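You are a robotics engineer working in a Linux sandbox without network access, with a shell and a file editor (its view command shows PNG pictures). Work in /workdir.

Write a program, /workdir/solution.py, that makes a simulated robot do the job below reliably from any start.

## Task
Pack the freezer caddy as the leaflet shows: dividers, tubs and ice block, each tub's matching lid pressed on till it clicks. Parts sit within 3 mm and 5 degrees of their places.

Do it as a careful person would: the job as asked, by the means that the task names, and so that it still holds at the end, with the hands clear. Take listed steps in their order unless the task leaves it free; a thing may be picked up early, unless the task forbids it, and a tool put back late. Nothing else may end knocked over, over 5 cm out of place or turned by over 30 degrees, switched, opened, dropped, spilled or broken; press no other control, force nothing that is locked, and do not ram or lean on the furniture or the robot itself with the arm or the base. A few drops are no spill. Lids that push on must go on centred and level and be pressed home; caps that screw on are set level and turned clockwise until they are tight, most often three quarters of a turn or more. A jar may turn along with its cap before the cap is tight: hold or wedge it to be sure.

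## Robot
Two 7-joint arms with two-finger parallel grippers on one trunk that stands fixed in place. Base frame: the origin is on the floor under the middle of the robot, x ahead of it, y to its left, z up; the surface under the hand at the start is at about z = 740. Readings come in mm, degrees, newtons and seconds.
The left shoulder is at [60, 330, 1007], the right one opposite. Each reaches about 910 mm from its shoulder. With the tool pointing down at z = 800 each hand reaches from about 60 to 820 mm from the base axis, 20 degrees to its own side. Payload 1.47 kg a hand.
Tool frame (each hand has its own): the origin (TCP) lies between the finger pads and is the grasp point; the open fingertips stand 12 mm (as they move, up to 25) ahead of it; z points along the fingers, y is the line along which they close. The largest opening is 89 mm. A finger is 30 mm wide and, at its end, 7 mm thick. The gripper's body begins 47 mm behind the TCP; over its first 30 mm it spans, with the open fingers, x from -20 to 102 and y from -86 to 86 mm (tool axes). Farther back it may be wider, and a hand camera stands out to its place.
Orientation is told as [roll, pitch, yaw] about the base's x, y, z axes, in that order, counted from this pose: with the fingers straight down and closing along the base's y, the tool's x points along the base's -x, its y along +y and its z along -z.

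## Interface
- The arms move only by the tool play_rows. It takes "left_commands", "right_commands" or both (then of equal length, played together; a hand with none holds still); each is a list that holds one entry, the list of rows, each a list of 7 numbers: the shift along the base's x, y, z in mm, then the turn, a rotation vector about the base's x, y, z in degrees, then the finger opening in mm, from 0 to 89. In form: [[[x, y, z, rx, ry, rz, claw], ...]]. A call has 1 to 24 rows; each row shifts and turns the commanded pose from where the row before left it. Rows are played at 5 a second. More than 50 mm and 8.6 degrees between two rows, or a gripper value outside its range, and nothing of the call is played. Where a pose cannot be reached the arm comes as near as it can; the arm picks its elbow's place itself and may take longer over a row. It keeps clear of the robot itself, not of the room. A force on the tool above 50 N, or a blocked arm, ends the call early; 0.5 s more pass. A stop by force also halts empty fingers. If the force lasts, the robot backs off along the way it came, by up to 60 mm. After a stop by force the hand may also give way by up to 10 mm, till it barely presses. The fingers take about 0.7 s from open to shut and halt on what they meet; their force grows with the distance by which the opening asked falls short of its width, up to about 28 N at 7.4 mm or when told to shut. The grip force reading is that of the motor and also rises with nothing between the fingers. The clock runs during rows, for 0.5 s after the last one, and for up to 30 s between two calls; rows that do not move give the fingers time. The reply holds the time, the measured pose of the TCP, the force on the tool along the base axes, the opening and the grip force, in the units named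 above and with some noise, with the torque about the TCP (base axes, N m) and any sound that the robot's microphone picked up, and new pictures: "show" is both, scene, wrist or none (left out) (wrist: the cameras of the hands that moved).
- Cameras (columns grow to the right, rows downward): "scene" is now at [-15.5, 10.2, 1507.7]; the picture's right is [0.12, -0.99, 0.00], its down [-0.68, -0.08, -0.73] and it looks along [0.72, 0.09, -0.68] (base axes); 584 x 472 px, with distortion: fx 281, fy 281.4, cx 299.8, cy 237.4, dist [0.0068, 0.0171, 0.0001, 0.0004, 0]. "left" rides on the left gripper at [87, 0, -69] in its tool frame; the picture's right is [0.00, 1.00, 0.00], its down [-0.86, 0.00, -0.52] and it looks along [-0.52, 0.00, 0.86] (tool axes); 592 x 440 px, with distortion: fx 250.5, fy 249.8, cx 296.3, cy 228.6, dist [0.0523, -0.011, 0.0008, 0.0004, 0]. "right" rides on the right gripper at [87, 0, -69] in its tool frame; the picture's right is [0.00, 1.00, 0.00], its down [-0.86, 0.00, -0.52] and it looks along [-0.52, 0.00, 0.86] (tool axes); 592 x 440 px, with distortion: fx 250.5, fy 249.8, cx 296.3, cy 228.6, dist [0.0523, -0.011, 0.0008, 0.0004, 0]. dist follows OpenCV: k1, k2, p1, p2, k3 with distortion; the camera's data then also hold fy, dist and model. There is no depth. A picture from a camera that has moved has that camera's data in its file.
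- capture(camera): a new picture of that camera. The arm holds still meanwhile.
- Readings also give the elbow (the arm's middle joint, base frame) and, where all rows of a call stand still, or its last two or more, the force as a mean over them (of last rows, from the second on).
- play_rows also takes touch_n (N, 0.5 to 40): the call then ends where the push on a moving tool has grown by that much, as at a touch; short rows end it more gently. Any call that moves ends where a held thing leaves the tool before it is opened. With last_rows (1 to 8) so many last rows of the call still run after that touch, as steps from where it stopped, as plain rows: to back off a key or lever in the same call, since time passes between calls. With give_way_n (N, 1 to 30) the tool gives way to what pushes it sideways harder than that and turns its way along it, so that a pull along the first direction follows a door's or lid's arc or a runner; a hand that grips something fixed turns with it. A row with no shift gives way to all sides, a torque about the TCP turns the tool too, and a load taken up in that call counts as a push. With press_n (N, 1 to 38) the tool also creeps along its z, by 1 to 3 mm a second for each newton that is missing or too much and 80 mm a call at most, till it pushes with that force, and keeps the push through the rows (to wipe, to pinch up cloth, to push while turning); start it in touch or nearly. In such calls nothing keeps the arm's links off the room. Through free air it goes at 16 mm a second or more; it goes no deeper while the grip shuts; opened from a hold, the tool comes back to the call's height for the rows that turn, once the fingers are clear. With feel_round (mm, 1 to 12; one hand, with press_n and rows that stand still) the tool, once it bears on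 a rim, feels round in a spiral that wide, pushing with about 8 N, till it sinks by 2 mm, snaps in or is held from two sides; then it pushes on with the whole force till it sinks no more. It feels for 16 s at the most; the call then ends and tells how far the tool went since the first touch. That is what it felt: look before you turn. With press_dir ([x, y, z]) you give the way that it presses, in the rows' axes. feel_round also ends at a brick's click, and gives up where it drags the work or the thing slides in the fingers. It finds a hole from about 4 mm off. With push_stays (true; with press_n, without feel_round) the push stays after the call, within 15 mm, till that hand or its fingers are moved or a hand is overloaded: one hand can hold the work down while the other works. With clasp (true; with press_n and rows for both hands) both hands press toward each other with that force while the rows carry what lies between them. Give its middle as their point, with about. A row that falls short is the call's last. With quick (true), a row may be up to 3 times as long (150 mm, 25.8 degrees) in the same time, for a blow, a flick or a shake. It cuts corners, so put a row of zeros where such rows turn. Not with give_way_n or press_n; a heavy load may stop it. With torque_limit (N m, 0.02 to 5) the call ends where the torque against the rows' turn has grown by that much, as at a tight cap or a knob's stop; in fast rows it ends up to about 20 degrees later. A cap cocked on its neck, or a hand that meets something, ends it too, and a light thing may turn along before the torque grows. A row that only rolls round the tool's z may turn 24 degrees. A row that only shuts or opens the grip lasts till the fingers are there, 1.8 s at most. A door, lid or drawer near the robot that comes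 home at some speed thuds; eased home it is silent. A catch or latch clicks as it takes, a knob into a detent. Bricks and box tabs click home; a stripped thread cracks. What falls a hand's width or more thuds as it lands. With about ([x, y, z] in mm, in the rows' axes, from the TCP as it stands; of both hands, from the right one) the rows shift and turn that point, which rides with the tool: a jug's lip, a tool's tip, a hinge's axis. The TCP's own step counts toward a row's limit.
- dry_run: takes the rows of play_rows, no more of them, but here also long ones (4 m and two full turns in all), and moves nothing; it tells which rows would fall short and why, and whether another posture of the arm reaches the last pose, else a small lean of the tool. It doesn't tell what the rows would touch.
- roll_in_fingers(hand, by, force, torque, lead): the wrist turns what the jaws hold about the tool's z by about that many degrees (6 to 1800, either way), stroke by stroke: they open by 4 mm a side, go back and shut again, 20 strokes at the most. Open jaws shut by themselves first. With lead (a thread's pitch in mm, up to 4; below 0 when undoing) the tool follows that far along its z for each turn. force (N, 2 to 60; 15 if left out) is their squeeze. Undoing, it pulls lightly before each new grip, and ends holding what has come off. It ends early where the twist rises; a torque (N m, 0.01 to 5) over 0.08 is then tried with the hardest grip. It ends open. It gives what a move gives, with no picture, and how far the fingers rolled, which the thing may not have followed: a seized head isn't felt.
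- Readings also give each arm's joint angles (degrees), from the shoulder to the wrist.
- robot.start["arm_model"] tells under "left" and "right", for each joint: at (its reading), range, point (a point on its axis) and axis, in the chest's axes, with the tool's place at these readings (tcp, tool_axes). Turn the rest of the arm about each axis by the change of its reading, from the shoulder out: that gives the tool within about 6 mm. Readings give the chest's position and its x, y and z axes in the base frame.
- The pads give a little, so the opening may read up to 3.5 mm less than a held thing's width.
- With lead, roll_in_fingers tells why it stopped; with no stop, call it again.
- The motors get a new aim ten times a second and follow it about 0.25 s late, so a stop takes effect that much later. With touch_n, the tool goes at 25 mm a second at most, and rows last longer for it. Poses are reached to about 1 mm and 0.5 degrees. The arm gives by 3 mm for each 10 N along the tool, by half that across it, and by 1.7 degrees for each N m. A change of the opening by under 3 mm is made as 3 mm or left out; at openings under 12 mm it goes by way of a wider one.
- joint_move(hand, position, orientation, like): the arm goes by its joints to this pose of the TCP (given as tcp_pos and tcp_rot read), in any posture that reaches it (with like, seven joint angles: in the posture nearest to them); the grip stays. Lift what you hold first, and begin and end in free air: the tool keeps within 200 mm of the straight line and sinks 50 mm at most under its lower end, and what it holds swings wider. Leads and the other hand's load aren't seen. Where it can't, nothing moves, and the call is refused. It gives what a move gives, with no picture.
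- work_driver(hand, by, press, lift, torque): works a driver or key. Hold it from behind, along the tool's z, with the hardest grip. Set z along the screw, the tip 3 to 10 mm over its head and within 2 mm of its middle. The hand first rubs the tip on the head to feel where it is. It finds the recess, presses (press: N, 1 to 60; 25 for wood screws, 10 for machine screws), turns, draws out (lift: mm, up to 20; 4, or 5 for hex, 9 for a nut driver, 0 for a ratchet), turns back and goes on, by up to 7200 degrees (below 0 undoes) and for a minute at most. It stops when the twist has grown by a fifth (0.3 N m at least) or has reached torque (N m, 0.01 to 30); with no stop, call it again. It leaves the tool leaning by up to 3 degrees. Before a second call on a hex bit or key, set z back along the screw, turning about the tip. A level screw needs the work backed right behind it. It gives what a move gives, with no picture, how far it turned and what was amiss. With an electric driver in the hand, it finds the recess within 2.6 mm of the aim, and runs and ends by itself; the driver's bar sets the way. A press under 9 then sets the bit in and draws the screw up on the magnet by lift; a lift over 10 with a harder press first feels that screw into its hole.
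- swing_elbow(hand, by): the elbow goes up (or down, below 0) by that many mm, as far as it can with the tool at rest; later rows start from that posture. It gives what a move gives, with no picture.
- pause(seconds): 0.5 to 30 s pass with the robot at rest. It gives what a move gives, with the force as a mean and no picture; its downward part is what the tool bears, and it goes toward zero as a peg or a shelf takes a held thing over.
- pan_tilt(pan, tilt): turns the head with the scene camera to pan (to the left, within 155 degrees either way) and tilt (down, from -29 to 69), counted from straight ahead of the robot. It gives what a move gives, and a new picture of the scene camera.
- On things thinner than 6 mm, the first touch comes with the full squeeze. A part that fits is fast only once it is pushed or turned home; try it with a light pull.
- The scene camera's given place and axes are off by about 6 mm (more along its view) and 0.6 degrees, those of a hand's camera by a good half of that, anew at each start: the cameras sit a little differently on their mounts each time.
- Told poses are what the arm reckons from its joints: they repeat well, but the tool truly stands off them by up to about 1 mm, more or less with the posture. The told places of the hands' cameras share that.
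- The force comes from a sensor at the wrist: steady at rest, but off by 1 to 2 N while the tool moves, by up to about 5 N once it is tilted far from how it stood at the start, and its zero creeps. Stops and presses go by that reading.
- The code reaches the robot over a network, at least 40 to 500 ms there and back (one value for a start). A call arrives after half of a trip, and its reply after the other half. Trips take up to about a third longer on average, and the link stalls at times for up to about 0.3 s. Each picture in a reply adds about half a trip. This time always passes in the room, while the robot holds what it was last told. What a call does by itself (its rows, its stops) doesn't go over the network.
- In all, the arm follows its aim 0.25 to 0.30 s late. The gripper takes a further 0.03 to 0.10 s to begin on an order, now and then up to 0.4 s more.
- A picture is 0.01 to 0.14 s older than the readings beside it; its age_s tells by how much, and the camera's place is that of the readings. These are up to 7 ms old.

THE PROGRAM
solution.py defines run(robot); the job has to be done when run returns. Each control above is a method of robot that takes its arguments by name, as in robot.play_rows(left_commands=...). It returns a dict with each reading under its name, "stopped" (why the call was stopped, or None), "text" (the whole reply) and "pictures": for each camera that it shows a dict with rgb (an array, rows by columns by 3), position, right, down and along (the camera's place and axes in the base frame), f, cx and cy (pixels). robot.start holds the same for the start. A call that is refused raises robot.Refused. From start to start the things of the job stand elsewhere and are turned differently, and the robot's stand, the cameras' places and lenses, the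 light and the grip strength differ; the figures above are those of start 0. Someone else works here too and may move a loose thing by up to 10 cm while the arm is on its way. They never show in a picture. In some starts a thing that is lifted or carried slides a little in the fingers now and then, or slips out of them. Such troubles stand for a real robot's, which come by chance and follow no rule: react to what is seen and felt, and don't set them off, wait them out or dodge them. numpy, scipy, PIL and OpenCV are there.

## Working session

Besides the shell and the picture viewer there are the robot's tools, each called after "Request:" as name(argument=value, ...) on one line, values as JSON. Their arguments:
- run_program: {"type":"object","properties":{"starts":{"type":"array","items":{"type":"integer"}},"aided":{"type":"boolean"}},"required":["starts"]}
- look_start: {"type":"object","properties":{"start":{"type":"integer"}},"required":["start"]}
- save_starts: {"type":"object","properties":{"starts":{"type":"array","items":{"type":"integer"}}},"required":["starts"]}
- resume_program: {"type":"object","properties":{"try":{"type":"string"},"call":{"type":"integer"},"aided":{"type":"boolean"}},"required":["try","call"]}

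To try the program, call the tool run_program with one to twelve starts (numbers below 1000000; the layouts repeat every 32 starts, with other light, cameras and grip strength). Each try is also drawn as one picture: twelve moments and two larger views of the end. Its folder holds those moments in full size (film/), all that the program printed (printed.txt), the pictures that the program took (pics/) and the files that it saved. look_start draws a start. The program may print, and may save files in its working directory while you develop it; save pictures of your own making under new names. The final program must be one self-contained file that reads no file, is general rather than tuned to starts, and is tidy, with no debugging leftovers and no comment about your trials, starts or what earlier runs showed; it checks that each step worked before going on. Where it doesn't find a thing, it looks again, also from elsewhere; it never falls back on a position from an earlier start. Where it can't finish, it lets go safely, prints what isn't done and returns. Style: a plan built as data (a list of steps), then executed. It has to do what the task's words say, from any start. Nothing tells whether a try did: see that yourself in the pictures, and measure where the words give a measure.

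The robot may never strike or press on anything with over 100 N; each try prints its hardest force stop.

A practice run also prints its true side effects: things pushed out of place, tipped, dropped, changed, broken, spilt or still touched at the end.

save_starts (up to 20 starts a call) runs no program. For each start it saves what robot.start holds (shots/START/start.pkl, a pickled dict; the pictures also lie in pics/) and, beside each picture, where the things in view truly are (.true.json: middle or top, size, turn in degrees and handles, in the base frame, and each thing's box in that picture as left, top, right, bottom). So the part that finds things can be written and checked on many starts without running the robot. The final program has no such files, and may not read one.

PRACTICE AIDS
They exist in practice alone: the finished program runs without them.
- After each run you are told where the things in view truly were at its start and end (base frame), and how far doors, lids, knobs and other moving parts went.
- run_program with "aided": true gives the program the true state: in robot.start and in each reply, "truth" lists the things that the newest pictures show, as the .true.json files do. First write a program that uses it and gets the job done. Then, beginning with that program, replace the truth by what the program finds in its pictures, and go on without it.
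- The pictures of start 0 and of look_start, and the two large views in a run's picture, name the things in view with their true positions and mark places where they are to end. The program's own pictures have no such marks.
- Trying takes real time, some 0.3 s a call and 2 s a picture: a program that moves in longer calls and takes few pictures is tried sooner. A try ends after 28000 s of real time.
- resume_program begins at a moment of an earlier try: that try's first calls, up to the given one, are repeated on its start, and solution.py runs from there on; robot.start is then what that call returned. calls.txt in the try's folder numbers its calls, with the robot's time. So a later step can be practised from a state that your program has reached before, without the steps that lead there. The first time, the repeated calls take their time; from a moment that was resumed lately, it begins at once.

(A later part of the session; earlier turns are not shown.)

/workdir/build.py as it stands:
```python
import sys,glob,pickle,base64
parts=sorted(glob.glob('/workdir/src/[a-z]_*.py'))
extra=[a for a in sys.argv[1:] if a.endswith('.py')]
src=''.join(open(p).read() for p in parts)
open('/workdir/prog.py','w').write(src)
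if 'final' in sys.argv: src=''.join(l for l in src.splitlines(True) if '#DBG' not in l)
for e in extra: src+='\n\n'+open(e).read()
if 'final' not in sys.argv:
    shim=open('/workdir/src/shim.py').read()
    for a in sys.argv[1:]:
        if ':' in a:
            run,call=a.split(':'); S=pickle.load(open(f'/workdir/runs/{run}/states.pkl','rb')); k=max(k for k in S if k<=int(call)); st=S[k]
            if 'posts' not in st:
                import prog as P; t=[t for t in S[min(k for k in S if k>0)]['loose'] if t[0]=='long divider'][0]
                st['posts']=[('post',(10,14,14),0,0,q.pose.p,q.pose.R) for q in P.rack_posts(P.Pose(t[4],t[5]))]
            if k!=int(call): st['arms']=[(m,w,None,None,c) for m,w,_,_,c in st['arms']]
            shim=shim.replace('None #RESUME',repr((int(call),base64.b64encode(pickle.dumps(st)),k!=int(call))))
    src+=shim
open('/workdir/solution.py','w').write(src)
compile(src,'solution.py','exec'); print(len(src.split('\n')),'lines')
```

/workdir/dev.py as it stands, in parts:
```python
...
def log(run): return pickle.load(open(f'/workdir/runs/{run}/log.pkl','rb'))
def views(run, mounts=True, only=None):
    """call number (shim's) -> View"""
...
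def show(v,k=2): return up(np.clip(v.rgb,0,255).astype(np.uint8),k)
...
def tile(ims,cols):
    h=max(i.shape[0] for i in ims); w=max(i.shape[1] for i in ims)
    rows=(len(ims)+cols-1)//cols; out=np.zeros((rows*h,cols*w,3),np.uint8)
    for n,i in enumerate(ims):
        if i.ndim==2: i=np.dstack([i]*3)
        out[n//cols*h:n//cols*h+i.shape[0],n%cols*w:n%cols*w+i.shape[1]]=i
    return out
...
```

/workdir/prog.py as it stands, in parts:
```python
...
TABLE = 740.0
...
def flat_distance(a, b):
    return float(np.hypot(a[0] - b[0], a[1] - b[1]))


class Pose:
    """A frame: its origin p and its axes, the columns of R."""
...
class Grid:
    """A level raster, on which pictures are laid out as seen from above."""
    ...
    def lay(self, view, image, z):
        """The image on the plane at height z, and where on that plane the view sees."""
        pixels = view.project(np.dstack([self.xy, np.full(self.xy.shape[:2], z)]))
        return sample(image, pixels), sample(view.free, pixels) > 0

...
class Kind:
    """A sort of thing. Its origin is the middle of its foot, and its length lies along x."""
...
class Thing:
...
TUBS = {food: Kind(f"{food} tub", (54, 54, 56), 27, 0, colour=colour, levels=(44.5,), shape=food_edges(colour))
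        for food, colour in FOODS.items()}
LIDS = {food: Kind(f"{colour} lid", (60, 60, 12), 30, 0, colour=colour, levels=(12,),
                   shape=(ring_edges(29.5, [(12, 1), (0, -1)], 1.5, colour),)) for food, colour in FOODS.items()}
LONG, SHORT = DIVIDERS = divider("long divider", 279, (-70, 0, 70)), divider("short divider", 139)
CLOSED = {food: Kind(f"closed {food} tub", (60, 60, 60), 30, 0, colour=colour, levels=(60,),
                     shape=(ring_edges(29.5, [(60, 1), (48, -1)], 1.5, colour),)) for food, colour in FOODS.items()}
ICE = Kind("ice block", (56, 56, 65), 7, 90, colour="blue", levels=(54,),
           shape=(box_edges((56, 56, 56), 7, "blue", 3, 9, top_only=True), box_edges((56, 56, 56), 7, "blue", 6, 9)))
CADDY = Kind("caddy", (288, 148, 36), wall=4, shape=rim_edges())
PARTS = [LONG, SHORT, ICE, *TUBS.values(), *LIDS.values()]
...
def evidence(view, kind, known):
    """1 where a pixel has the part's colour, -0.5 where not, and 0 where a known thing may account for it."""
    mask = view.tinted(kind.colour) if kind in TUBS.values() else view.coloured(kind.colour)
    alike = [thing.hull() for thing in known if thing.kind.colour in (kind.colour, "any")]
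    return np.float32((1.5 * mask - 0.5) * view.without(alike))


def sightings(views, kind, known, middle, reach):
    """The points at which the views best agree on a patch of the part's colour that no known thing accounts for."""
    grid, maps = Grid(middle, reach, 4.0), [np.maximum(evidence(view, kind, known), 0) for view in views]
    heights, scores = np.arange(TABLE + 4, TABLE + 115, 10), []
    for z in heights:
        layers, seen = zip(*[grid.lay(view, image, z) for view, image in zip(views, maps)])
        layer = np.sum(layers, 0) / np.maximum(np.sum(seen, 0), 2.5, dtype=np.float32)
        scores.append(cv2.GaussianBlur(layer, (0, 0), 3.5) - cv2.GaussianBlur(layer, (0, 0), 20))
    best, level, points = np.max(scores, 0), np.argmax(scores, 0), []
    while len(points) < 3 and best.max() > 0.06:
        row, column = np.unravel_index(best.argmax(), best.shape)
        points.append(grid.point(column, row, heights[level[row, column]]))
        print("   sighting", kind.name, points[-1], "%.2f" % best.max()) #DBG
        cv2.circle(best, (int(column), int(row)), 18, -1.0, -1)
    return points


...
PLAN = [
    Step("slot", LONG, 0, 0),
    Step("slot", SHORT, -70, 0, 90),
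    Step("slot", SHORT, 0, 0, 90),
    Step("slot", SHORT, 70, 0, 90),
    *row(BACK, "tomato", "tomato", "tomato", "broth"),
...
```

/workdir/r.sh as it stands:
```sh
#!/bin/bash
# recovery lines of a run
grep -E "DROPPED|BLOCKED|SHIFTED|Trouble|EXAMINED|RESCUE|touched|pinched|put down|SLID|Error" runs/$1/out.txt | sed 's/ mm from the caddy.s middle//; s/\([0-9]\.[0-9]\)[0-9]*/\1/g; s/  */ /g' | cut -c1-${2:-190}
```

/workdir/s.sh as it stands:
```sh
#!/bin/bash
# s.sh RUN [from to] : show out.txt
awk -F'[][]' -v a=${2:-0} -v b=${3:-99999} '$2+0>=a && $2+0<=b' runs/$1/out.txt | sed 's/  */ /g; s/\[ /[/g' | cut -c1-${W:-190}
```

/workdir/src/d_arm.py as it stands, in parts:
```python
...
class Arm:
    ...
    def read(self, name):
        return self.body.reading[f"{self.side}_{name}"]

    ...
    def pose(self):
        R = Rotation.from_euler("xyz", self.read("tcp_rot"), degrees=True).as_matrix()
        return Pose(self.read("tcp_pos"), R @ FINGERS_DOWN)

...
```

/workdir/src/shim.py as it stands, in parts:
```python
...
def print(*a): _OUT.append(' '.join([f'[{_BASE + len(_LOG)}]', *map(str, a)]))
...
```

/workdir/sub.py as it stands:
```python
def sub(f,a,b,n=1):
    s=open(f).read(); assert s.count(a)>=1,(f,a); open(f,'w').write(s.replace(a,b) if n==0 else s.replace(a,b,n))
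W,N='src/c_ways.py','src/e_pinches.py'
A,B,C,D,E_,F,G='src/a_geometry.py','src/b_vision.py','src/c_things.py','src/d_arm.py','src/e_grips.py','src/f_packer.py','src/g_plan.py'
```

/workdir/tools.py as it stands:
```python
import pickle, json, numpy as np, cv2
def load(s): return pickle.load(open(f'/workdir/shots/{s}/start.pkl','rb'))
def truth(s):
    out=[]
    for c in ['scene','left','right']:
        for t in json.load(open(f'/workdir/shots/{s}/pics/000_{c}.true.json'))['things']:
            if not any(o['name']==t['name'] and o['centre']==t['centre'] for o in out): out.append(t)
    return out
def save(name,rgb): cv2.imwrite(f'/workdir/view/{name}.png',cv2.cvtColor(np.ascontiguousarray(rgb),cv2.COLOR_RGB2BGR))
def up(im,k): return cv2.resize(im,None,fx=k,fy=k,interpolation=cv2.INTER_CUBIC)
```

```bash
cd /workdir && for s in 113 114 115 116 117 118 119 120 122 123; do echo "== $s"; ./r.sh 025_start$s 150 | grep -v "the held thing left\|: dropped\|pinched\|put down" | sed 's/\[(\[/[/; s/EXAMINED/EX/; s/RESCUE/R/; s/DROPPED/D/' | cut -c1-120; done
```

```text
== 113
[206] D left at 0.7 [577.9 131.4 880.3]
[234] EX tomato tub [561.1 222.7 828.4] 0 False [562.0, 222.0, 828.0], 0), ([551.0, 209.0, 772.0], 0)]
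[234] R tomato tub left [-0. -0. 58.2] 54 10 [-0.0 -0.1 0. ] 166.8
[254] EX tomato tub [359.4 -2.0 768. ] 0 True [360.0, -1.0, 768.0], 0)]
[325] D right at 0.3 [549.1 -26. 843.5]
[352] EX red lid [ 579.4 -146.3 752.4] 4 False [580.0, -146.0, 753.0], 6)]
[352] R red lid right [ 0. -0. 22.5] 60 4.5 [-0.7 4.0 0. ] -81.0
[373] EX red lid [361.8 2.2 746. ] 0 True [362.0, 1.0, 746.0], 0)]
[467] D left at 0.2 [546.8 344.6 881.4]
[495] EX spinach tub [637.6 427.2 772. ] 0 True [638.0, 426.0, 772.0], 0)]
[614] D right after the lift [ 523.8 -356.2 844.2]
[641] EX yellow lid [ 518.8 -357.5 750. ] 0 True []
[679] D left after the lift [512.6 317.1 902.1]
[707] EX ice block [513.2 317.5 776.5 ] 0 True [514.0, 317.0, 776.0], 0)]
== 114
[198] D left at 0.2 [704.7 146.6 882.3]
[226] EX tomato tub [735.5 197.6 775.0] 10 False [736.0, 197.0, 775.0], 11)]
[226] R tomato tub left [-0. 0. 28.8] 50 10 [10.2 0.1 0. ] 180.0
[247] EX tomato tub [360.8 -0.1 768. ] 0 True [360.0, 0.0, 768.0], 0)]
[310] D right at 0.7 [575.5 53.1 844.8]
[337] EX red lid [584.6 -31.2 798.0] 25 False [584.0, -31.0, 798.0], 26)]
[337] R red lid right [-0. 0. 25.8] 60 1.2 [ 15.6 -19.8 0. ] -88.1
[358] EX red lid [358.7 0.1 746. ] 0 True [359.0, 1.0, 746.0], 0)]
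[395] D right after the lift [ 531.5 -420.6 846.7]
[422] EX red lid [ 530.2 -423.0 750. ] 0 True [530.0, -423.0, 750.0], 0)]
[479] D right at 0.1 [ 540.4 -198. 843. ]
[506] EX yellow lid [ 532.1 -316.6 750. ] 0 True []
[678] D left at 0.9 [480.4 -86.4 901.1]
[705] EX ice block [399.0 -64.1 767.5] 90 False [399.0, -64.0, 768.0], 90)]
[705] R ice block right [ -0. -29.8 18. ] 56 10 [ 1.2 -0.1 0. ] -179.3 [ 5.9 0. 56.2] 10 1.3
[733] EX ice block [359.4 -1.5 772.5 ] 0 True [360.0, -1.0, 772.0], 0)]
== 115
[230] D left at 0.8 [585.5 76.6 882.7]
[258] EX broth tub [612.7 144.1 768. ] 0 True [612.0, 143.0, 768.0], 0)]
[366] D right at 0.4 [577.3 -49.8 842.3]
[394] EX yellow lid [ 552.7 -176.5 754.8] 18 False []
[394] R yellow lid right [ 0. -0. 25.8] 60 1.2 [ 14.3 -10.4 0. ] -151.9
[413] EX yellow lid [ 420.2 -178.7 746. ] 0 True []
[451] D left at 0.6 [371.3 -48.4 881.3]
[480] EX spinach tub [456.8 37.9 832.4] 0 False [424.0, 59.0, 772.0], 0), ([495.0, 52.0, 772.0], 0), ([456.0, 37.0, 832.
[482] R spinach tub right [-0. 0. 58.2] 54 10 [ 0.1 -0.1 0. ] -138.4
[502] EX spinach tub [ 357.6 -180.5 768. ] 0 True [359.0, -180.0, 768.0], 0)]
[564] D right after the lift [ 641. -318.5 842.5]
[591] EX green lid [ 641.3 -329.5 750. ] 0 True []
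== 116
[182] D left at 0.1 [615.1 193.6 882.3]
[210] EX tomato tub [650.5 306.7 772. ] 0 True [652.0, 306.0, 772.0], 0)]
[407] Trouble with the spinach tub at -35, -35: the spinach tub is not where it was
[435] EX spinach tub [660.4 375.2 772. ] 0 True [662.0, 374.0, 772.0], 0)]
[550] D left at 0.9 [535.1 -81.7 902.4]
[578] EX ice block [443.9 -62.0 767.3] 90 False [443.0, -62.0, 768.0], 90)]
[579] R ice block left [ -0. -29.8 18. ] 56 10 [0.2 0.4 0. ] 166.1 [-5.9 0. 56.2] 10 1.3
[609] EX ice block [419.4 1.3 772.5 ] 0 True [420.0, 1.0, 772.0], 0)]
== 117
[210] D left at 0.2 [524.8 284.9 881. ]
[239] EX tomato tub [550.2 440.8 828.7] 0 False [550.0, 442.0, 828.0], 0), ([547.0, 420.0, 772.0], 0)]
[239] R tomato tub left [-0. -0. 58.2] 54 10 [ 0.2 -0.0 0. ] -165.0
[260] EX tomato tub [359.6 -59.2 768. ] 0 True [361.0, -60.0, 768.0], 0)]
[306] D right after the lift [ 748.6 -203.1 845.7]
[333] EX red lid [ 747.8 -203.1 750. ] 0 True [749.0, -203.0, 750.0], 0)]
[398] D right at 0.6 [441.2 23.9 846.5]
[425] EX red lid [476.6 -94.3 750.1] 9 False [478.0, -94.0, 751.0], 10)]
[425] R red lid right [-0. -0. 25.8] 60 1.2 [ 9.3 -0.7 0. ] -128.2
[444] EX red lid [358.0 -59.1 746. ] 0 True [359.0, -59.0, 746.0], 0)]
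[524] D left at 0.7 [557. 205. 882.2]
[552] EX spinach tub [666.0 245.5 766.5] 82 False [666.0, 248.0, 765.0], 85)]
[552] R spinach tub left [ 0. 21.6 16. ] 50 1.2 [ 7.4 -8.0 0. ] -90.2 [ 5.9 1.5 56.5] 10 1.2
[581] EX spinach tub [ 357.4 -117.9 768. ] 0 True [358.0, -118.0, 768.0], 0)]
[591] Trouble with the spinach tub at -35, -35: the spinach tub does not lie in the fingers as it should
[625] EX spinach tub [ 358.9 -118.1 768. ] 0 True [360.0, -119.0, 768.0], 0)]
[635] SLID
[756] D left after the lift [560.5 338.4 902. ]
[784] EX ice block [561.8 359.3 776.5 ] 0 True [562.0, 361.0, 776.0], 0)]
[804] Trouble with the ice block at 105, -35: the ice block is not where it was
[833] EX ice block [419.6 67.5 776.5 ] 0 True [420.0, 69.0, 776.0], 0)]
[833] R ice block left [ 0. 18. 57.8] 56 10 [-0. 0. 0.] 119.4
[836] touched [ 0.8 -0.3 -12.0] [-0.4 -0.4 0.2]
[854] EX ice block [ 358.5 -118.6 772.5 ] 0 True [360.0, -119.0, 772.0], 0)]
== 118
[190] D left at 0.6 [594. 234.8 880.4]
[218] EX tomato tub [586.4 276.6 777.6] 22 False [586.0, 278.0, 777.0], 22)]
[218] R tomato tub left [ 0. 3.3 28.4] 50 10 [-4.3 -6.2 0. ] 104.7
[239] EX tomato tub [359.0 -1.1 768. ] 0 True [358.0, 0.0, 768.0], 0)]
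[520] D right at 0.9 [475.9 26.3 842.8]
[547] EX yellow lid [495.0 -12.4 781.9] 1 False []
[549] R yellow lid left [-0. 0. 22.5] 60 4.5 [-1.4 0.3 0. ] 107.3
[568] EX yellow lid [360.8 -2.0 746. ] 0 True []
[600] D left at 0.1 [498.2 165. 901.7]
[628] EX ice block [514.7 360.9 772.0] 90 False [514.0, 361.0, 772.0], 90)]
[628] R ice block left [ -0. -29.8 18. ] 56 10 [-0.2 -0.0 0. ] 94.7 [-5.9 0. 56.2] 10 1.3
[659] EX ice block [361.3 -0.7 772.5 ] 0 True [361.0, 0.0, 772.0], 0)]
== 119
[197] D left after the lift [660. 325.6 882.1]
[227] EX tomato tub [659.4 330.6 772. ] 0 True [660.0, 331.0, 772.0], 0)]
[474] D right at 0.4 [ 523.6 -101.7 846. ]
[502] EX green lid [ 530.1 -161.1 746. ] 0 True []
== 120
[303] D right at 0.4 [456.4 -35.7 846.2]
[334] EX red lid [535.1 -69.2 751.4] 10 False [536.0, -68.0, 751.0], 10)]
[334] R red lid right [-0. -0. 25.8] 60 1.2 [ 1.0 -9.9 0. ] -101.0
[354] EX red lid [ 360.5 -120.1 746. ] 0 True [361.0, -119.0, 746.0], 0)]
[438] D left at 0.7 [482. 108.9 879.9]
[466] EX spinach tub [486.0 210.4 766.1] 80 False [486.0, 208.0, 765.0], 85)]
[466] R spinach tub left [ 3.3 12.4 16. ] 50 10 [ -0.8 -10.2 0. ] 90.8 [ 5.9 1.5 56.5] 10 1.4
[497] EX spinach tub [ 359.2 -118.0 768. ] 0 True [360.0, -117.0, 768.0], 0)]
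[524] D left at 0.1 [530.1 345.2 879.9]
[552] EX broth tub [494.5 502.4 772.5] 74 False [495.0, 501.0, 772.0], 77)]
[552] R broth tub left [ 9.1 9.1 16. ] 50 10 [ 0.2 -16.4 0. ] 158.6 [ 5.9 -1.5 56.5] 10 1.4
[582] EX broth tub [ 358.6 -119.2 768. ] 0 True [359.0, -118.0, 768.0], 0)]
[664] D right at 0.2 [ 476.2 -117.3 843.1]
[691] EX yellow lid [ 523.4 -229.6 750. ] 0 True []
== 122
[199] Trouble with the tomato tub at -105, 35: the tomato tub does not go into its place
[233] EX tomato tub [360.1 0.2 768. ] 0 True [360.0, 0.0, 768.0], 0)]
[253] Trouble with the tomato tub at -35, 35: the tomato tub is not where it was
[281] EX tomato tub [305.8 -73.9 768. ] 0 True [306.0, -73.0, 768.0], 0)]
[325] D left after the lift [669.4 421.9 881.4]
[354] EX broth tub [666.5 421.3 772. ] 0 True [667.0, 421.0, 772.0], 0)]
[535] EX spinach tub [734.6 290.8 772. ] 0 True [735.0, 291.0, 772.0], 0)]
[633] D right at 0.4 [ 529.7 -195. 843.5]
[660] EX yellow lid [ 582.5 -275.9 750. ] 0 True []
[723] EX ice block [563.6 255.5 776.5 ] 0 True [564.0, 256.0, 776.0], 0)]
[732] D left after the lift [563.2 256.2 901.8]
[761] EX ice block [562.2 253.2 776.5 ] 0 True [563.0, 253.0, 776.0], 0)]
== 123
[240] Trouble with the red lid at -105, 35: the red lid is not where it was
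[267] EX red lid [ 618.6 -230.9 750. ] 0 True [618.0, -232.0, 750.0], 0)]
[276] D right after the lift [ 709.4 -302.5 843.2]
[303] EX red lid [ 709.7 -303.5 750. ] 0 True [709.0, -304.0, 750.0], 0)]
[527] D right at 0.5 [ 491.7 -122.8 843. ]
[554] EX yellow lid [ 539.5 -197.6 752.7] 5 False []
[554] R yellow lid right [-0. -0. 22.5] 60 4.5 [-1.1 5.3 0. ] -97.4
[574] EX yellow lid [ 358.5 -238.3 746. ] 0 True []
```

```bash
cd /workdir && cat > m26.py <<'E'
import sys
from dev import *
run=sys.argv[1]; a,b=map(int,sys.argv[2:4]); L=log(run); c=np.array(list(map(float,sys.argv[4:6])))
for i in range(a,b+1):
    n,k,e=L[i-1]
    if n=='capture':
        print(i,[(t['name'].split()[-2:][0][:3]+t['name'][-3:],t['centre'],t.get('tilt')) for t in e['truth'] if flat_distance(t['centre'],c)<80 and 'div' not in t['name'] and 'caddy' not in t['name']])
    elif n=='play_rows':
        s='left' if 'left_commands' in k else 'right'
        print(i,s,e[s+'_tcp_pos'],e[s+'_tcp_rot'],e[s+'_finger_gap'],e[s+'_ft_force'],(e['stopped'] or '')[:100])
E
python3 m26.py 025_start121 453 470 575 -90; echo; ./s.sh 025_start122 165 200 | cut -c1-150
```

```text
453 left [541.8, -47.5, 843.0] [-0.2, 0.0, 127.1] 58.8 [-0.1, 0.1, 0.2] 
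454 [('tomtub', [577.0, -94.0, 772.0], 0), ('tomtub', [581.0, -25.0, 772.0], 0), ('brotub', [572.0, -164.0, 772.0], 0), ('tublid', [541.0, -47.0, 826.0], 0), ('tublid', [581.0, -25.0, 798.0], 0)]
455 left [576.6, -93.0, 830.3] [-0.1, 0.0, 126.6] 58.8 [0.0, 0.0, 0.0] 
456 [('tomtub', [577.0, -94.0, 772.0], 0), ('tomtub', [581.0, -25.0, 772.0], 0), ('brotub', [572.0, -164.0, 772.0], 0), ('tublid', [576.0, -93.0, 814.0], 0), ('tublid', [581.0, -25.0, 798.0], 0)]
457 left [575.5, -92.8, 821.2] [-0.1, 0.0, 126.6] 58.8 [0.3, 0.1, 0.0] stopped in row 6 (left hand): the force on the tool changed by as much as was asked; the commanded p
458 left [576.0, -92.6, 843.3] [-0.1, 0.0, 126.6] 58.8 [0.1, 0.3, -0.1] 
459 left [540.8, -47.6, 842.4] [0.4, -0.1, 126.7] 58.8 [-0.1, 0.4, 0.1] 
460 [('tomtub', [575.0, -91.0, 772.0], 0), ('tomtub', [581.0, -25.0, 772.0], 0), ('brotub', [572.0, -164.0, 772.0], 0), ('tublid', [540.0, -47.0, 826.0], 0), ('tublid', [581.0, -25.0, 798.0], 0)]
461 left [575.3, -90.2, 830.2] [0.1, 0.2, 126.8] 58.8 [0.1, 0.1, 0.1] 
462 [('tomtub', [575.0, -91.0, 772.0], 0), ('tomtub', [581.0, -25.0, 772.0], 0), ('brotub', [572.0, -164.0, 772.0], 0), ('tublid', [575.0, -90.0, 813.0], 0), ('tublid', [581.0, -25.0, 798.0], 0)]
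463 left [575.2, -90.7, 820.6] [0.1, 0.2, 126.8] 58.8 [0.2, 0.8, 0.7] stopped in row 6 (left hand): the force on the tool changed by as much as was asked; the commanded p
464 left [574.9, -89.7, 842.7] [0.1, 0.2, 126.8] 58.8 [0.1, 0.3, 0.0] 
465 left [540.3, -47.9, 842.2] [0.0, -0.4, 126.8] 58.8 [0.1, 0.4, 0.0] 
466 [('tomtub', [575.0, -90.0, 772.0], 0), ('tomtub', [581.0, -25.0, 772.0], 0), ('brotub', [572.0, -164.0, 772.0], 0), ('tublid', [540.0, -47.0, 825.0], 0), ('tublid', [581.0, -25.0, 798.0], 0)]
467 left [574.1, -89.3, 830.1] [-0.3, -0.2, 126.8] 58.8 [0.0, 0.1, 0.2] 
468 [('tomtub', [575.0, -90.0, 772.0], 0), ('tomtub', [581.0, -25.0, 772.0], 0), ('brotub', [572.0, -164.0, 772.0], 0), ('tublid', [574.0, -89.0, 813.0], 0), ('tublid', [581.0, -25.0, 798.0], 0)]
469 left [574.8, -89.3, 820.3] [0.1, 0.3, 126.8] 58.8 [0.1, 0.6, 0.0] stopped in row 7 (left hand): the force on the tool changed by as much as was asked; the commanded p
470 left [574.6, -90.0, 843.1] [0.1, 0.3, 126.7] 58.8 [-0.1, 0.6, 0.0] 

[165] tips True [0.49 -0.4 -0.11] [0. 0. 0.] -177.37795136861618
[167] pressed 2 [0.5 0.2 -0.1] [-3.6 -1.3 9.4]
[168] height -0.1
[171] caddy [-0.43 0.81 -0.87 0. ] 1.0 249 [0.12 0.1 0.06]
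[171] OFF [0.07 0.32 -0.67 -0.09] 1.0 42
[171] STEP 4 the tomato tub at -105, 35 mm from the caddy's middle
[173] elbow right [-55.0, -411.9, 1269.0] [-55.9, -394.1, 1274.0] [0.4 0.2 0.1] None
[173] take left cost 1.1 at [756.51 261.25 744. ] tilt [0. 10. 0.] 175.0
[175] spot [-0.93 -0.08 1.61 0. ] 0.95 61
[178] spot [0.63 0.25 0.98 0. ] 0.86 50
[179] gripped 52.8 27.5 [0.4 0. 0.8] [0.82 0.12 0.31]
[183] in hand [5.14 -0.55 -2.96 0. 0. -2.28] 0.67 31 slid [6.07 -0.51 -4.41 0. 0.87 -0.04] 1.0 [0.98 0.65]
[183] caddy [-2.1 -0.34 -0.59 0.1 ] 0.81 129 [0.22 0.14 0.11]
[185] in hand [-0.08 1.45 -2.98 0. 0. -3.01] 0.89 42 slid [0.91 0.96 -4.44 0. 0.82 0.14] 1.0 [1.07 0.66]
[186] lowered [0.2 -0.17 4.9 ] [0.12 0.03 -0. ] [0.2 -0.1 -0.4]
[189] in hand [-0.12 -0.42 -2.79 0. 0. 1.21] 0.91 41 slid [0.87 -0.26 -4.19 0. 0.61 -0.04] 1.0 [1.05 0.66]
[189] caddy [0.21 0.21 -0.53 0.03] 0.82 133 [0.2 0.12 0.1 ]
[191] in hand [-0.08 0.62 -2.74 0. 0. -4.32] 0.98 45 slid [1.02 0.05 -4.32 0. 0.75 -0. ] 1.0 [1.09 0.68]
[192] lowered [0.51 -0.04 4.81] [-0.04 -0.02 -0.35] [0.4 -0.1 0.4]
[195] in hand [-0.05 -0.31 -2.77 0. 0. 2.18] 0.98 45 slid [1. 0.03 -4.29 0. 0.51 0. ] 1.0 [1.07 0.67]
[195] caddy [0.15 -0.23 -0.61 -0.01] 0.82 132 [0.2 0.12 0.1 ]
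[197] in hand [0.4 -0.45 -2.53 0. 0. -1.28] 0.98 45 slid [1.43 -0.47 -4.04 0. 0.46 -0.07] 1.0 [1.06 0.67]
[198] lowered [0.51 -0.38 4.71] [-0.05 -0.02 -0.15] [0.2 -0.1 -0.4]
[199] Trouble with the tomato tub at -105, 35 mm from the caddy's middle: the tomato tub does not go into its place
```

```bash
cd /workdir && cat > m27.py <<'E'
import sys,re,glob,numpy as np
np.set_printoptions(precision=1, suppress=True, linewidth=200)
res={}
for f in sorted(sum([glob.glob(f'runs/{b}_*/out.txt') for b in sys.argv[1:]],[])):
    step=''
    for l in open(f):
        if 'STEP' in l: step=l
        if ' take ' in l: arm=l.split()[2]; tilt=re.findall(r'tilt \[(.*?)\]',l)[0].split(); tilt=round(float(tilt[1]))
        if 'lowered' in l and 'lid' in step:
            v=np.array(re.findall(r'lowered \[(.*?)\]',l)[0].split(),float)
            res.setdefault((arm,),[]).append(v[2])
            if v[2]>2.5: print(f[5:-8],l.split()[0],arm,tilt,v)
for k,v in res.items(): print(k,len(v),np.percentile(v,[0,10,50,90,100]))
E
python3 m27.py 022 025
```

```text
022_start34 [320] right 10 [1.1 0.2 5.5]
022_start35 [274] right 0 [0.5 0.4 5.6]
022_start37 [287] right 0 [0.4 0.6 2.5]
022_start37 [450] right 0 [0.5 0.1 5. ]
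022_start37 [456] right 0 [0.3 0.6 4.8]
022_start39 [419] right 0 [-0.   0.1  4.5]
022_start40 [307] right 0 [0.1 0.4 2.6]
022_start41 [426] right 10 [0.2 0.2 5.7]
022_start41 [432] right 10 [0.2 0.5 5.8]
022_start41 [438] right 10 [0.2 0.2 5.9]
022_start42 [238] left 0 [ 0.9 -0.3  4.8]
025_start113 [416] right 0 [0.3 0.4 4.5]
025_start113 [559] left 25 [-0.   0.1  5.4]
025_start115 [316] right 25 [ 0.3 -0.1  4.3]
025_start119 [516] left 0 [0.5 0.1 5.8]
025_start119 [522] left 0 [0.2 0.4 4.8]
025_start120 [393] right 0 [-0.1  0.4  6.2]
025_start121 [302] right 0 [0.2 0.7 4.8]
025_start121 [457] left 0 [-0.4 -0.2  6.2]
025_start121 [463] left 0 [ 0.2 -0.4  5.6]
025_start121 [469] left 0 [ 0.6 -0.7  5.3]
('right',) 146 [-1.3  0.8  1.2  2.3  6.2]
('left',) 24 [-0.5  0.3  1.3  5.5  6.2]
```

```bash
cd /workdir && cat > m28.py <<'E'
import sys,re,glob,numpy as np
np.set_printoptions(precision=1, suppress=True, linewidth=200)
for f in sorted(sum([glob.glob(f'runs/{b}_*/out.txt') for b in sys.argv[1:]],[])):
    seq=[]
    def flush():
        if any(s[0]=='L' and s[1]>3.5 for s in seq): print(f[5:-8],' '.join(f"{k}{np.round(v,1)}" for k,v in seq))
    step=''
    for l in open(f):
        if 'STEP' in l: flush(); seq=[]; step=l
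        if 'lid' not in step: continue
        if ' tub [' in l and 'EXAM' not in l and 'sight' not in l: seq.append(('T',np.array(re.findall(r'tub \[(.*?)\]',l)[0].split(),float)[:2]))
        if 'lowered' in l: seq.append(('L',np.array(re.findall(r'lowered \[(.*?)\]',l)[0].split(),float)[2]))
        if 'height' in l: seq.append(('H',float(l.split()[-1])))
E
python3 m28.py 018 022 025
```

```text
018_start11 T[ 0.6 -1. ] L5.6 T[ 0.6 -1. ] L1.4
018_start14 T[0.9 0.4] L4.8 T[1.8 0.4] L2.1
018_start15 T[ 1.  -0.4] L5.9 T[ 1.9 -0.6] L1.5
018_start19 T[ 0.4 -2.2] L5.1 T[-0.2 -3.8] L1.1
022_start34 T[-1.  -1.4] L5.5 T[-0.4 -2. ] L1.5 H0.0
022_start35 T[ 0.9 -0.9] L5.6 T[ 2.1 -1.3] L1.3 H0.3
022_start37 T[ 2.  -0.6] L5.0 T[ 3.9 -2.1] L4.8 T[ 5.5 -3.2] L0.8 H-1.6
022_start39 T[ 1.1 -0.7] L4.5 H0.1
022_start41 T[-0.2  0.5] L5.7 T[-0.5  0.8] L5.8 T[-1.   1.4] L5.9 T[0.2 1.2] L1.2 H0.1
022_start42 T[-1.1 -0.5] L4.8 T[-1.1 -1.1] L-0.3 H-0.9
025_start113 T[ 0.3 -0.7] L4.5 H-0.5
025_start113 T[0.6 0.6] L5.4 T[0.5 0.6] L1.4 H-0.2
025_start115 T[ 0.7 -0.7] L4.3 H-0.7
025_start119 T[-0.5  0.4] L5.8 T[ 1.9 -0.6] L4.8 T[ 3.1 -1.8] L1.5 H-0.4
025_start120 T[ 0.3 -0.3] L6.2 T[ 1.1 -0. ] L1.0 H-0.1
025_start121 T[0.5 0.2] L4.8 T[ 1.4 -0.4] L0.8 H-0.2
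```

```bash
cd /workdir && ./s.sh 025_start117 581 640 | grep -v "sighting\|elbow" | cut -c1-170; ./s.sh 025_start117 784 840 | grep -v "sighting\|elbow"| cut -c1-170; python3 m26.py 025_start117 586 591 400 -80 | cut -c1-200;  python3 m26.py 025_start117 796 804 420 69 | cut -c1-250; grep -h -B0 -A3 silhouette runs/02[2345]_*/out.txt | grep -E "silhouette|EXAMINED" | awk '/silhouette/{m=$3;r=$4;next} {print $3,$4,m,r,(NF>6?"found":"-")}' | sort | awk '{k=$1" "$2" "$5; if(!(k in n)||$4>mx[k])mx[k]=$4; if(!(k in n)||$3<mn[k])mn[k]=$3; n[k]++} END{for(k in n)print k,n[k],"minmean",mn[k],"maxratio",mx[k]}' | sort
```

```text
[581] silhouette 0.69 0.38 [356.58 -118.18 767.29] 3
[581] outline [1.76 0.25 -4.88 0.04 -2.28 0. ] 0.98 228 4
[581] level [357.4 -117.93 739.38] 0.98 227
[581] EXAMINED spinach tub [357.4 -117.93 768. ] 0 True [([358.0, -118.0, 768.0], 0)]
[581] take right cost 1.9 at [357.4 -117.93 740. ] tilt [0. 0. 0.] -143.5714678746747
[583] spot [-0.23 -0.32 -1.76 0. ] 1.0 64
[586] spot [0.29 0.33 0.69 0. ] 0.91 50
[587] gripped 53.2 27.9 [0.2 0.2 0.7] [0.3 0.29 -0.32]
[591] in hand [-0.69 -0.65 0.09 0. 0. 0.01] 0.52 22 slid [0.04 -0.66 -0.36 0. -0.8 0. ] 0.52 [1.33 0.76]
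[591] Trouble with the spinach tub at -35, -35 mm from the caddy's middle: the spinach tub does not lie in the fingers as it should
[594] put down [360. -120. 740.] [0. 0.6 -0.1] [0.2 -0.2 0.4]
[625] silhouette 0.65 0.34 [360.53 -117.57 781.21] 75
[625] outline [1.87 1.77 -15.12 -0.63 0.5 0. ] 0.99 234 4
[625] level [358.95 -118.19 739.38] 0.99 232
[625] EXAMINED spinach tub [358.95 -118.19 768. ] 0 True [([360.0, -119.0, 768.0], 0)]
[625] survey [530.8 86.22 740. ] -153.30812996478443 6 2 []
[625] take right cost 1.9 at [358.95 -118.19 740. ] tilt [0. 0. 0.] -145.00272218393425
[627] spot [-0.3 -0.32 -1.97 0. ] 1.0 64
[630] spot [0.38 0.12 0.53 0. ] 0.91 50
[631] gripped 53.6 27.9 [0.3 -0.1 0.7] [-0.35 -0.09 0.48]
[635] in hand [-1.47 -1.15 0.14 0. 0. -0.02] 0.54 22 slid [-0.51 -1.1 -0.49 0. -1.08 0.01] 0.59 [1.33 0.76]
[635] SLID
[635] caddy [0.23 -1.6 -0.46 -0.05] 0.75 117 [0.12 0.08 0.07]
[637] in hand [0.26 0.06 0.36 0. 0. -0.01] 0.93 38 slid [0.5 0.07 0.16 0. -0.3 0.01] 0.93 [0.96 0.63]
[638] lowered [0.32 0.63 0.03] [-0.02 -0.1 0.16] [0.3 0. 0.2]
[784] silhouette 0.83 0.68 [562.16 359.26 772.12] 178
[784] outline [1.35 -0.67 -0.84 -1.67 -2.09 0.57] 1.00 271 4
[784] marks [6. 72.42 4.44 1.17 7. 0.53]
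[784] level [561.83 359.38 745.03] 1.00 272
[784] EXAMINED ice block [561.83 359.38 776.5 ] 0 True [([562.0, 361.0, 776.0], 0)]
[784] survey [531.05 86.5 740. ] -153.29714047785424 1 2 []
[784] take left cost 0.1 at [561.83 359.38 744. ] tilt [0. 0. 0.] -177.56056720591826
[786] spot [0.47 -0.06 0.16 0.21] 1.0 81
[789] spot [-0.08 0.03 0.87 -0.19] 1.0 49
[790] gripped 15.6 27.8 [0.5 -0.4 2.3] [0.64 0.6 0.66]
[794] in hand [0.57 -0.31 0.09 0. 0. -0.99] 1.0 58 slid [1.2 -0.38 0.12 0. 0.92 -1.03] 0.98 [0.32 1.14]
[794] caddy [-0.38 -0.1 -0.1 -0.02] 0.96 75 [0.24 0.47 0.13]
[796] in hand [-0.19 0.52 0.12 0. 0. -0.16] 0.91 53 slid [0.11 0.49 0.17 0. 0.45 -0.11] 0.93 [0.31 1.14]
[797] lowered [0.1 0.09 0.1 ] [0.06 -0.07 0.16] [-0.2 0.1 1. ]
[801] caddy [-0.02 0.18 -0.04 -0.01] 0.96 49 [0.29 0.51 0.16]
[801] OFF [3.55 0.85 -1.25 2.2 ] 0.81 66
[804] spot [0.53 -0.58 -0.19 0.42] 0.53 23
[804] Trouble with the ice block at 105, -35 mm from the caddy's middle: the ice block is not where it was
[833] silhouette 0.62 0.48 [418.64 67.13 775.53] 14
[833] outline [6.17 -2. -2.07 -3.27 -10.24 -0.95] 0.75 218 4
[833] marks [77.65 6. 69.47 9.86 58.15 15.23]
[833] level [419.65 67.55 744.59] 0.74 217
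[833] EXAMINED ice block [419.65 67.55 776.5 ] 0 True [([420.0, 69.0, 776.0], 0)]
[833] survey [531.05 86.38 740. ] -153.3095370121004 1 2 []
[833] rescue costs [12.78 12.93 13.26 13.7 13.87 14.09 14.27 14.42]
[833] RESCUE ice block left [0. 18. 57.86] 56 10 [-0. 0. 0.] 119.48837629746093
[836] touched [0.88 -0.31 -12.04] [-0.4 -0.4 0.2]
[837] pinched left 56 56.0 [-0.4 -0.2 0.7] [0.88 -0.31 -12.24]
586 [('spitub', [358.0, -118.0, 768.0], 0)]
587 right [357.4, -117.9, 800.9] [0.2, -0.1, -143.6] 53.2 [0.2, 0.2, 0.7] 
588 right [357.2, -118.3, 815.1] [0.2, -0.1, -143.6] 53.2 [0.0, -0.2, -0.9] 
589 right [357.7, -117.8, 878.6] [0.2, -0.1, -143.5] 53.2 [-0.1, -0.3, -1.1] 
590 right [530.6, 86.8, 878.2] [-0.2, 0.0, -108.3] 53.2 [0.0, -0.2, -0.8] 
591 []
796 [('brotub', [483.0, 100.0, 772.0], 0), ('brotub', [452.0, 8.0, 772.0], 0), ('iceock', [423.0, 71.0, 817.0], 0)]
797 left [422.3, 70.8, 827.5] [-0.1, 0.0, 128.0] 15.6 [-0.2, 0.1, 1.0] 
798 left [422.4, 70.8, 826.6] [-0.1, 0.0, 128.0] 36.0 [-0.2, 0.1, 0.9] 
799 left [421.9, 71.0, 841.6] [-0.1, 0.0, 128.0] 36.0 [-0.2, -0.3, 0.0] 
800 left [397.6, 102.8, 893.3] [-0.1, 0.0, 128.0] 88.8 [-0.2, -0.4, 0.3] 
801 [('brotub', [483.0, 100.0, 772.0], 0), ('brotub', [452.0, 8.0, 772.0], 0), ('iceock', [420.0, 69.0, 776.0], 0)]
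802 left [419.6, 68.1, 840.1] [-0.2, 0.2, 143.9] 36.4 [-0.1, -0.1, 0.4] 
803 left [419.1, 68.1, 826.7] [-0.2, 0.2, 143.9] 36.4 [-0.1, -0.4, 1.0] 
804 [('brotub', [483.0, 100.0, 772.0], 0), ('brotub', [452.0, 8.0, 772.0], 0), ('iceock', [420.0, 69.0, 776.0], 0)]
broth tub found 9 minmean 0.56 maxratio 1.07
ice block found 4 minmean 0.82 maxratio 0.65
long divider found 6 minmean 0.50 maxratio 0.97
red lid found 5 minmean 0.88 maxratio 0.55
short divider - 3 minmean 0.20 maxratio 0.38
short divider found 25 minmean 0.16 maxratio 0.82
spinach tub found 12 minmean 0.51 maxratio 0.48
tomato tub found 14 minmean 0.65 maxratio 0.65
yellow lid found 3 minmean 0.95 maxratio 0.57
```

```bash
cd /workdir && cat > m29.py <<'E'
import sys
from dev import *
ims=[]
for a in sys.argv[1:]:
    run,c=a.split(':'); v=views(run,only=[int(c)])[int(c)]; ims.append(show(v,1))
save('a',tile(ims,min(3,len(ims))))
E
python3 m29.py 025_start117:591 025_start117:804 025_start117:801; grep -h "in hand" runs/02[25]_*/out.txt | sed 's/\[[^]]*\]//g' | awk '{print $3}' | sort -n | head -20 | tr '\n' ' '; echo; grep -h " spot " runs/02[25]_*/out.txt | sed 's/\[[^]]*\]//g' | awk '{print $2}' | sort -n | head -30 | tr '\n' ' '
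```

```text
0.46 0.51 0.52 0.54 0.57 0.57 0.59 0.6 0.63 0.67 0.67 0.67 0.67 0.68 0.69 0.69 0.71 0.71 0.73 0.73 
0.0 0.0 0.0 0.0 0.0 0.53 0.57 0.61 0.61 0.62 0.62 0.63 0.64 0.64 0.64 0.66 0.67 0.68 0.69 0.69 0.69 0.69 0.69 0.69 0.7 0.7 0.7 0.7 0.71 0.71 
```

View /workdir/view/a.png

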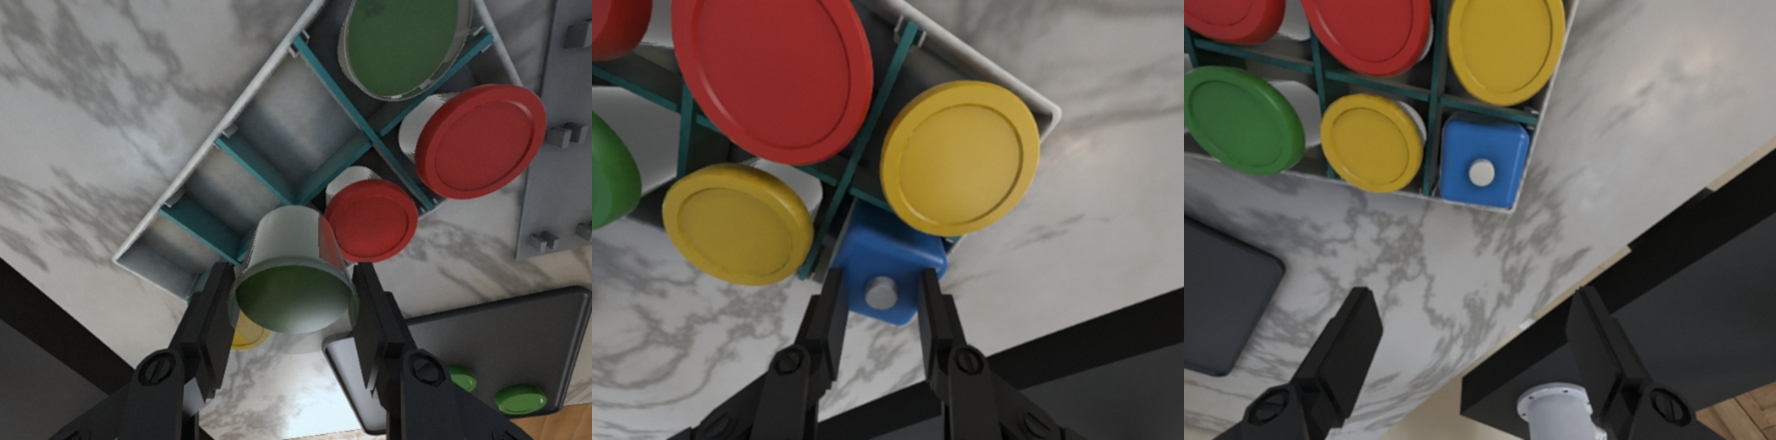

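```bash
cd /workdir && cp -r src src_v4 && python3 - <<'E'
from sub import *
sub(W,'''    """The points at which the views best agree on a patch of the part's colour that no known thing accounts for."""
    grid, maps = Grid(middle, reach, 4.0), [np.maximum(evidence(view, kind, known), 0) for view in views]
    heights, scores = np.arange(TABLE + 4, TABLE + 115, 10), []
    for z in heights:
        layers, seen = zip(*[grid.lay(view, image, z) for view, image in zip(views, maps)])
        layer = np.sum(layers, 0) / np.maximum(np.sum(seen, 0), 2.5, dtype=np.float32)
        scores.append(cv2.GaussianBlur(layer, (0, 0), 3.5) - cv2.GaussianBlur(layer, (0, 0), 20))
''','''    """The points at which the views best agree on a patch of the part's colour that no known thing accounts for.

    Patches far wider than any part, such as the wooden floor, do not count.
    """
    grid, maps = Grid(middle, reach, 4.0), [np.maximum(evidence(view, kind, known), 0) for view in views]
    heights, scores = np.arange(TABLE + 4, TABLE + 115, 10), []
    for z in heights:
        layers, seen = np.float32([grid.lay(view, image, z) for view, image in zip(views, maps)]).sum(0)
        wide = cv2.GaussianBlur((layers + 0.01) / (seen + 0.01), (0, 0), 2)
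        wide = cv2.morphologyEx(wide, cv2.MORPH_OPEN, np.ones((31, 31), np.uint8))
        scores.append(cv2.GaussianBlur(layers / np.maximum(seen, 2.5), (0, 0), 3.5) - 2 * wide)
''')
E
python3 build.py >/dev/null
cat > m30.py <<'E'
import sys,pickle,io,contextlib
from dev import *
KN={k.name:k for k in PARTS+[CADDY,*CLOSED.values()]}
def U(t): return t and Thing(KN.get(t[0]) or Kind(t[0],t[1],t[2],wall=t[3],colour='any' if t[0]=='leaflet' else 'white'),Pose(t[4],t[5]))
def top(vs,kind,known):
    s=io.StringIO()
    with contextlib.redirect_stdout(s): p=sightings(vs,kind,known,(560,0),(330,640))
    return [(q,float(l.split()[-1])) for q,l in zip(p,s.getvalue().splitlines())]
for run in sys.argv[1:]:
    S=pickle.load(open(f'runs/{run}/states.pkl','rb')); k=min(k for k in S if S[k]['loose']); st=S[k]
    V=views(run,only=range(k-24,k+1)); vs=list(V.values())[-8:]
    loose=[U(t) for t in st['loose']]; rest=[U(t) for t in st['trays']]+[U(st['caddy']),U(st['leaflet'])]
    out=[]
    for kind in (TUBS['broth'],LIDS['broth'],TUBS['tomato'],LIDS['tomato'],TUBS['spinach'],LIDS['spinach'],ICE,SHORT):
        t=[t for t in loose if t.kind is kind][0]
        r=top(vs,kind,[o for o in loose if o is not t]+rest)
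        true=[s for q,s in r if flat_distance(q,t.pose.p)<70]; false=[s for q,s in r if flat_distance(q,t.pose.p)>150]
        out.append(f"{max(true,default=0):.2f}/{max(false,default=0):.2f}")
    print(run[4:],' '.join(out),flush=True)
E
(python3 m30.py 025_start11{2,3,4,5,6,7} > /tmp/a1.txt 2>&1 & python3 m30.py 025_start1{18,19,20,21,22,23} > /tmp/a2.txt 2>&1; wait); cat /tmp/a1.txt /tmp/a2.txt
```

```text
start112 0.84/0.17 0.93/0.31 0.88/0.00 0.87/0.00 0.85/0.45 0.93/0.00 0.88/0.00 0.47/0.00
start113 0.86/0.17 0.94/0.16 0.87/0.00 0.93/0.00 0.85/0.27 0.93/0.00 0.94/0.00 0.38/0.00
start114 0.85/0.25 0.93/0.00 0.89/0.00 0.85/0.00 0.88/0.35 0.92/0.00 0.89/0.00 0.55/0.00
start115 0.83/0.24 0.94/0.34 0.88/0.00 0.93/0.00 0.86/0.29 0.93/0.00 0.89/0.00 0.49/0.00
start116 0.84/0.13 0.93/0.00 0.89/0.00 0.93/0.00 0.86/0.34 0.93/0.00 0.90/0.00 0.48/0.00
start117 0.70/0.26 0.93/0.30 0.83/0.00 0.92/0.00 0.87/0.32 0.93/0.00 0.89/0.00 0.48/0.00
start118 0.83/0.16 0.93/0.19 0.88/0.00 0.92/0.00 0.81/0.32 0.93/0.00 0.93/0.00 0.29/0.00
start119 0.84/0.23 0.93/0.34 0.88/0.00 0.93/0.00 0.86/0.29 0.93/0.00 0.88/0.00 0.47/0.00
start120 0.78/0.00 0.93/0.00 0.89/0.00 0.94/0.00 0.84/0.30 0.93/0.00 0.88/0.00 0.28/0.00
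start121 0.83/0.00 0.92/0.00 0.90/0.00 0.93/0.00 0.86/0.00 0.93/0.00 0.93/0.00 0.28/0.00
start122 0.83/0.13 0.93/0.40 0.88/0.00 0.93/0.00 0.86/0.28 0.93/0.00 0.89/0.00 0.46/0.00
start123 0.83/0.22 0.94/0.20 0.77/0.00 0.92/0.00 0.85/0.17 0.93/0.00 0.92/0.00 0.36/0.00
```

```bash
cd /workdir && cat > m31.py <<'E'
import sys
sys.argv=sys.argv[:1]
exec(open('m30.py').read())
run='025_start112'
S=pickle.load(open(f'runs/{run}/states.pkl','rb')); st=S[564]
V=views(run,only=range(537,556)); vs=list(V.values())[-8:]
known=[U(t) for t in st['loose'] if t[4][2]<900]+[U(t) for t in st['trays']]+[U(st['caddy']),U(st['leaflet'])]
known+=[Thing(PLAN[i].kind,U(st['caddy']).pose@PLAN[i].pose) for i in st['done']]
for kind in (TUBS['broth'],LIDS['broth'],TUBS['spinach']): print(kind.name,top(vs,kind,known))
ims=[]
for v in vs: 
    e=np.maximum(evidence(v,TUBS['broth'],known),0); g=np.maximum(evidence(v,TUBS['spinach'],known),0); im=show(v,1)//2; im[...,0]+=np.uint8(e*120); im[...,1]+=np.uint8(g*120); ims.append(im)
save('a',cv2.resize(tile(ims,4),None,fx=0.75,fy=0.75,interpolation=cv2.INTER_AREA))
E
python3 m31.py
```

```text
broth tub [(array([ 406., -384.,  844.]), 0.16), (array([ 478., -372.,  854.]), 0.14), (array([ 574., -372.,  854.]), 0.12)]
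yellow lid [(array([ 430., -640.,  764.]), 0.29), (array([ 438., -500.,  744.]), 0.18), (array([ 502., -636.,  764.]), 0.18)]
spinach tub [(array([562., -96., 784.]), 0.08)]
```

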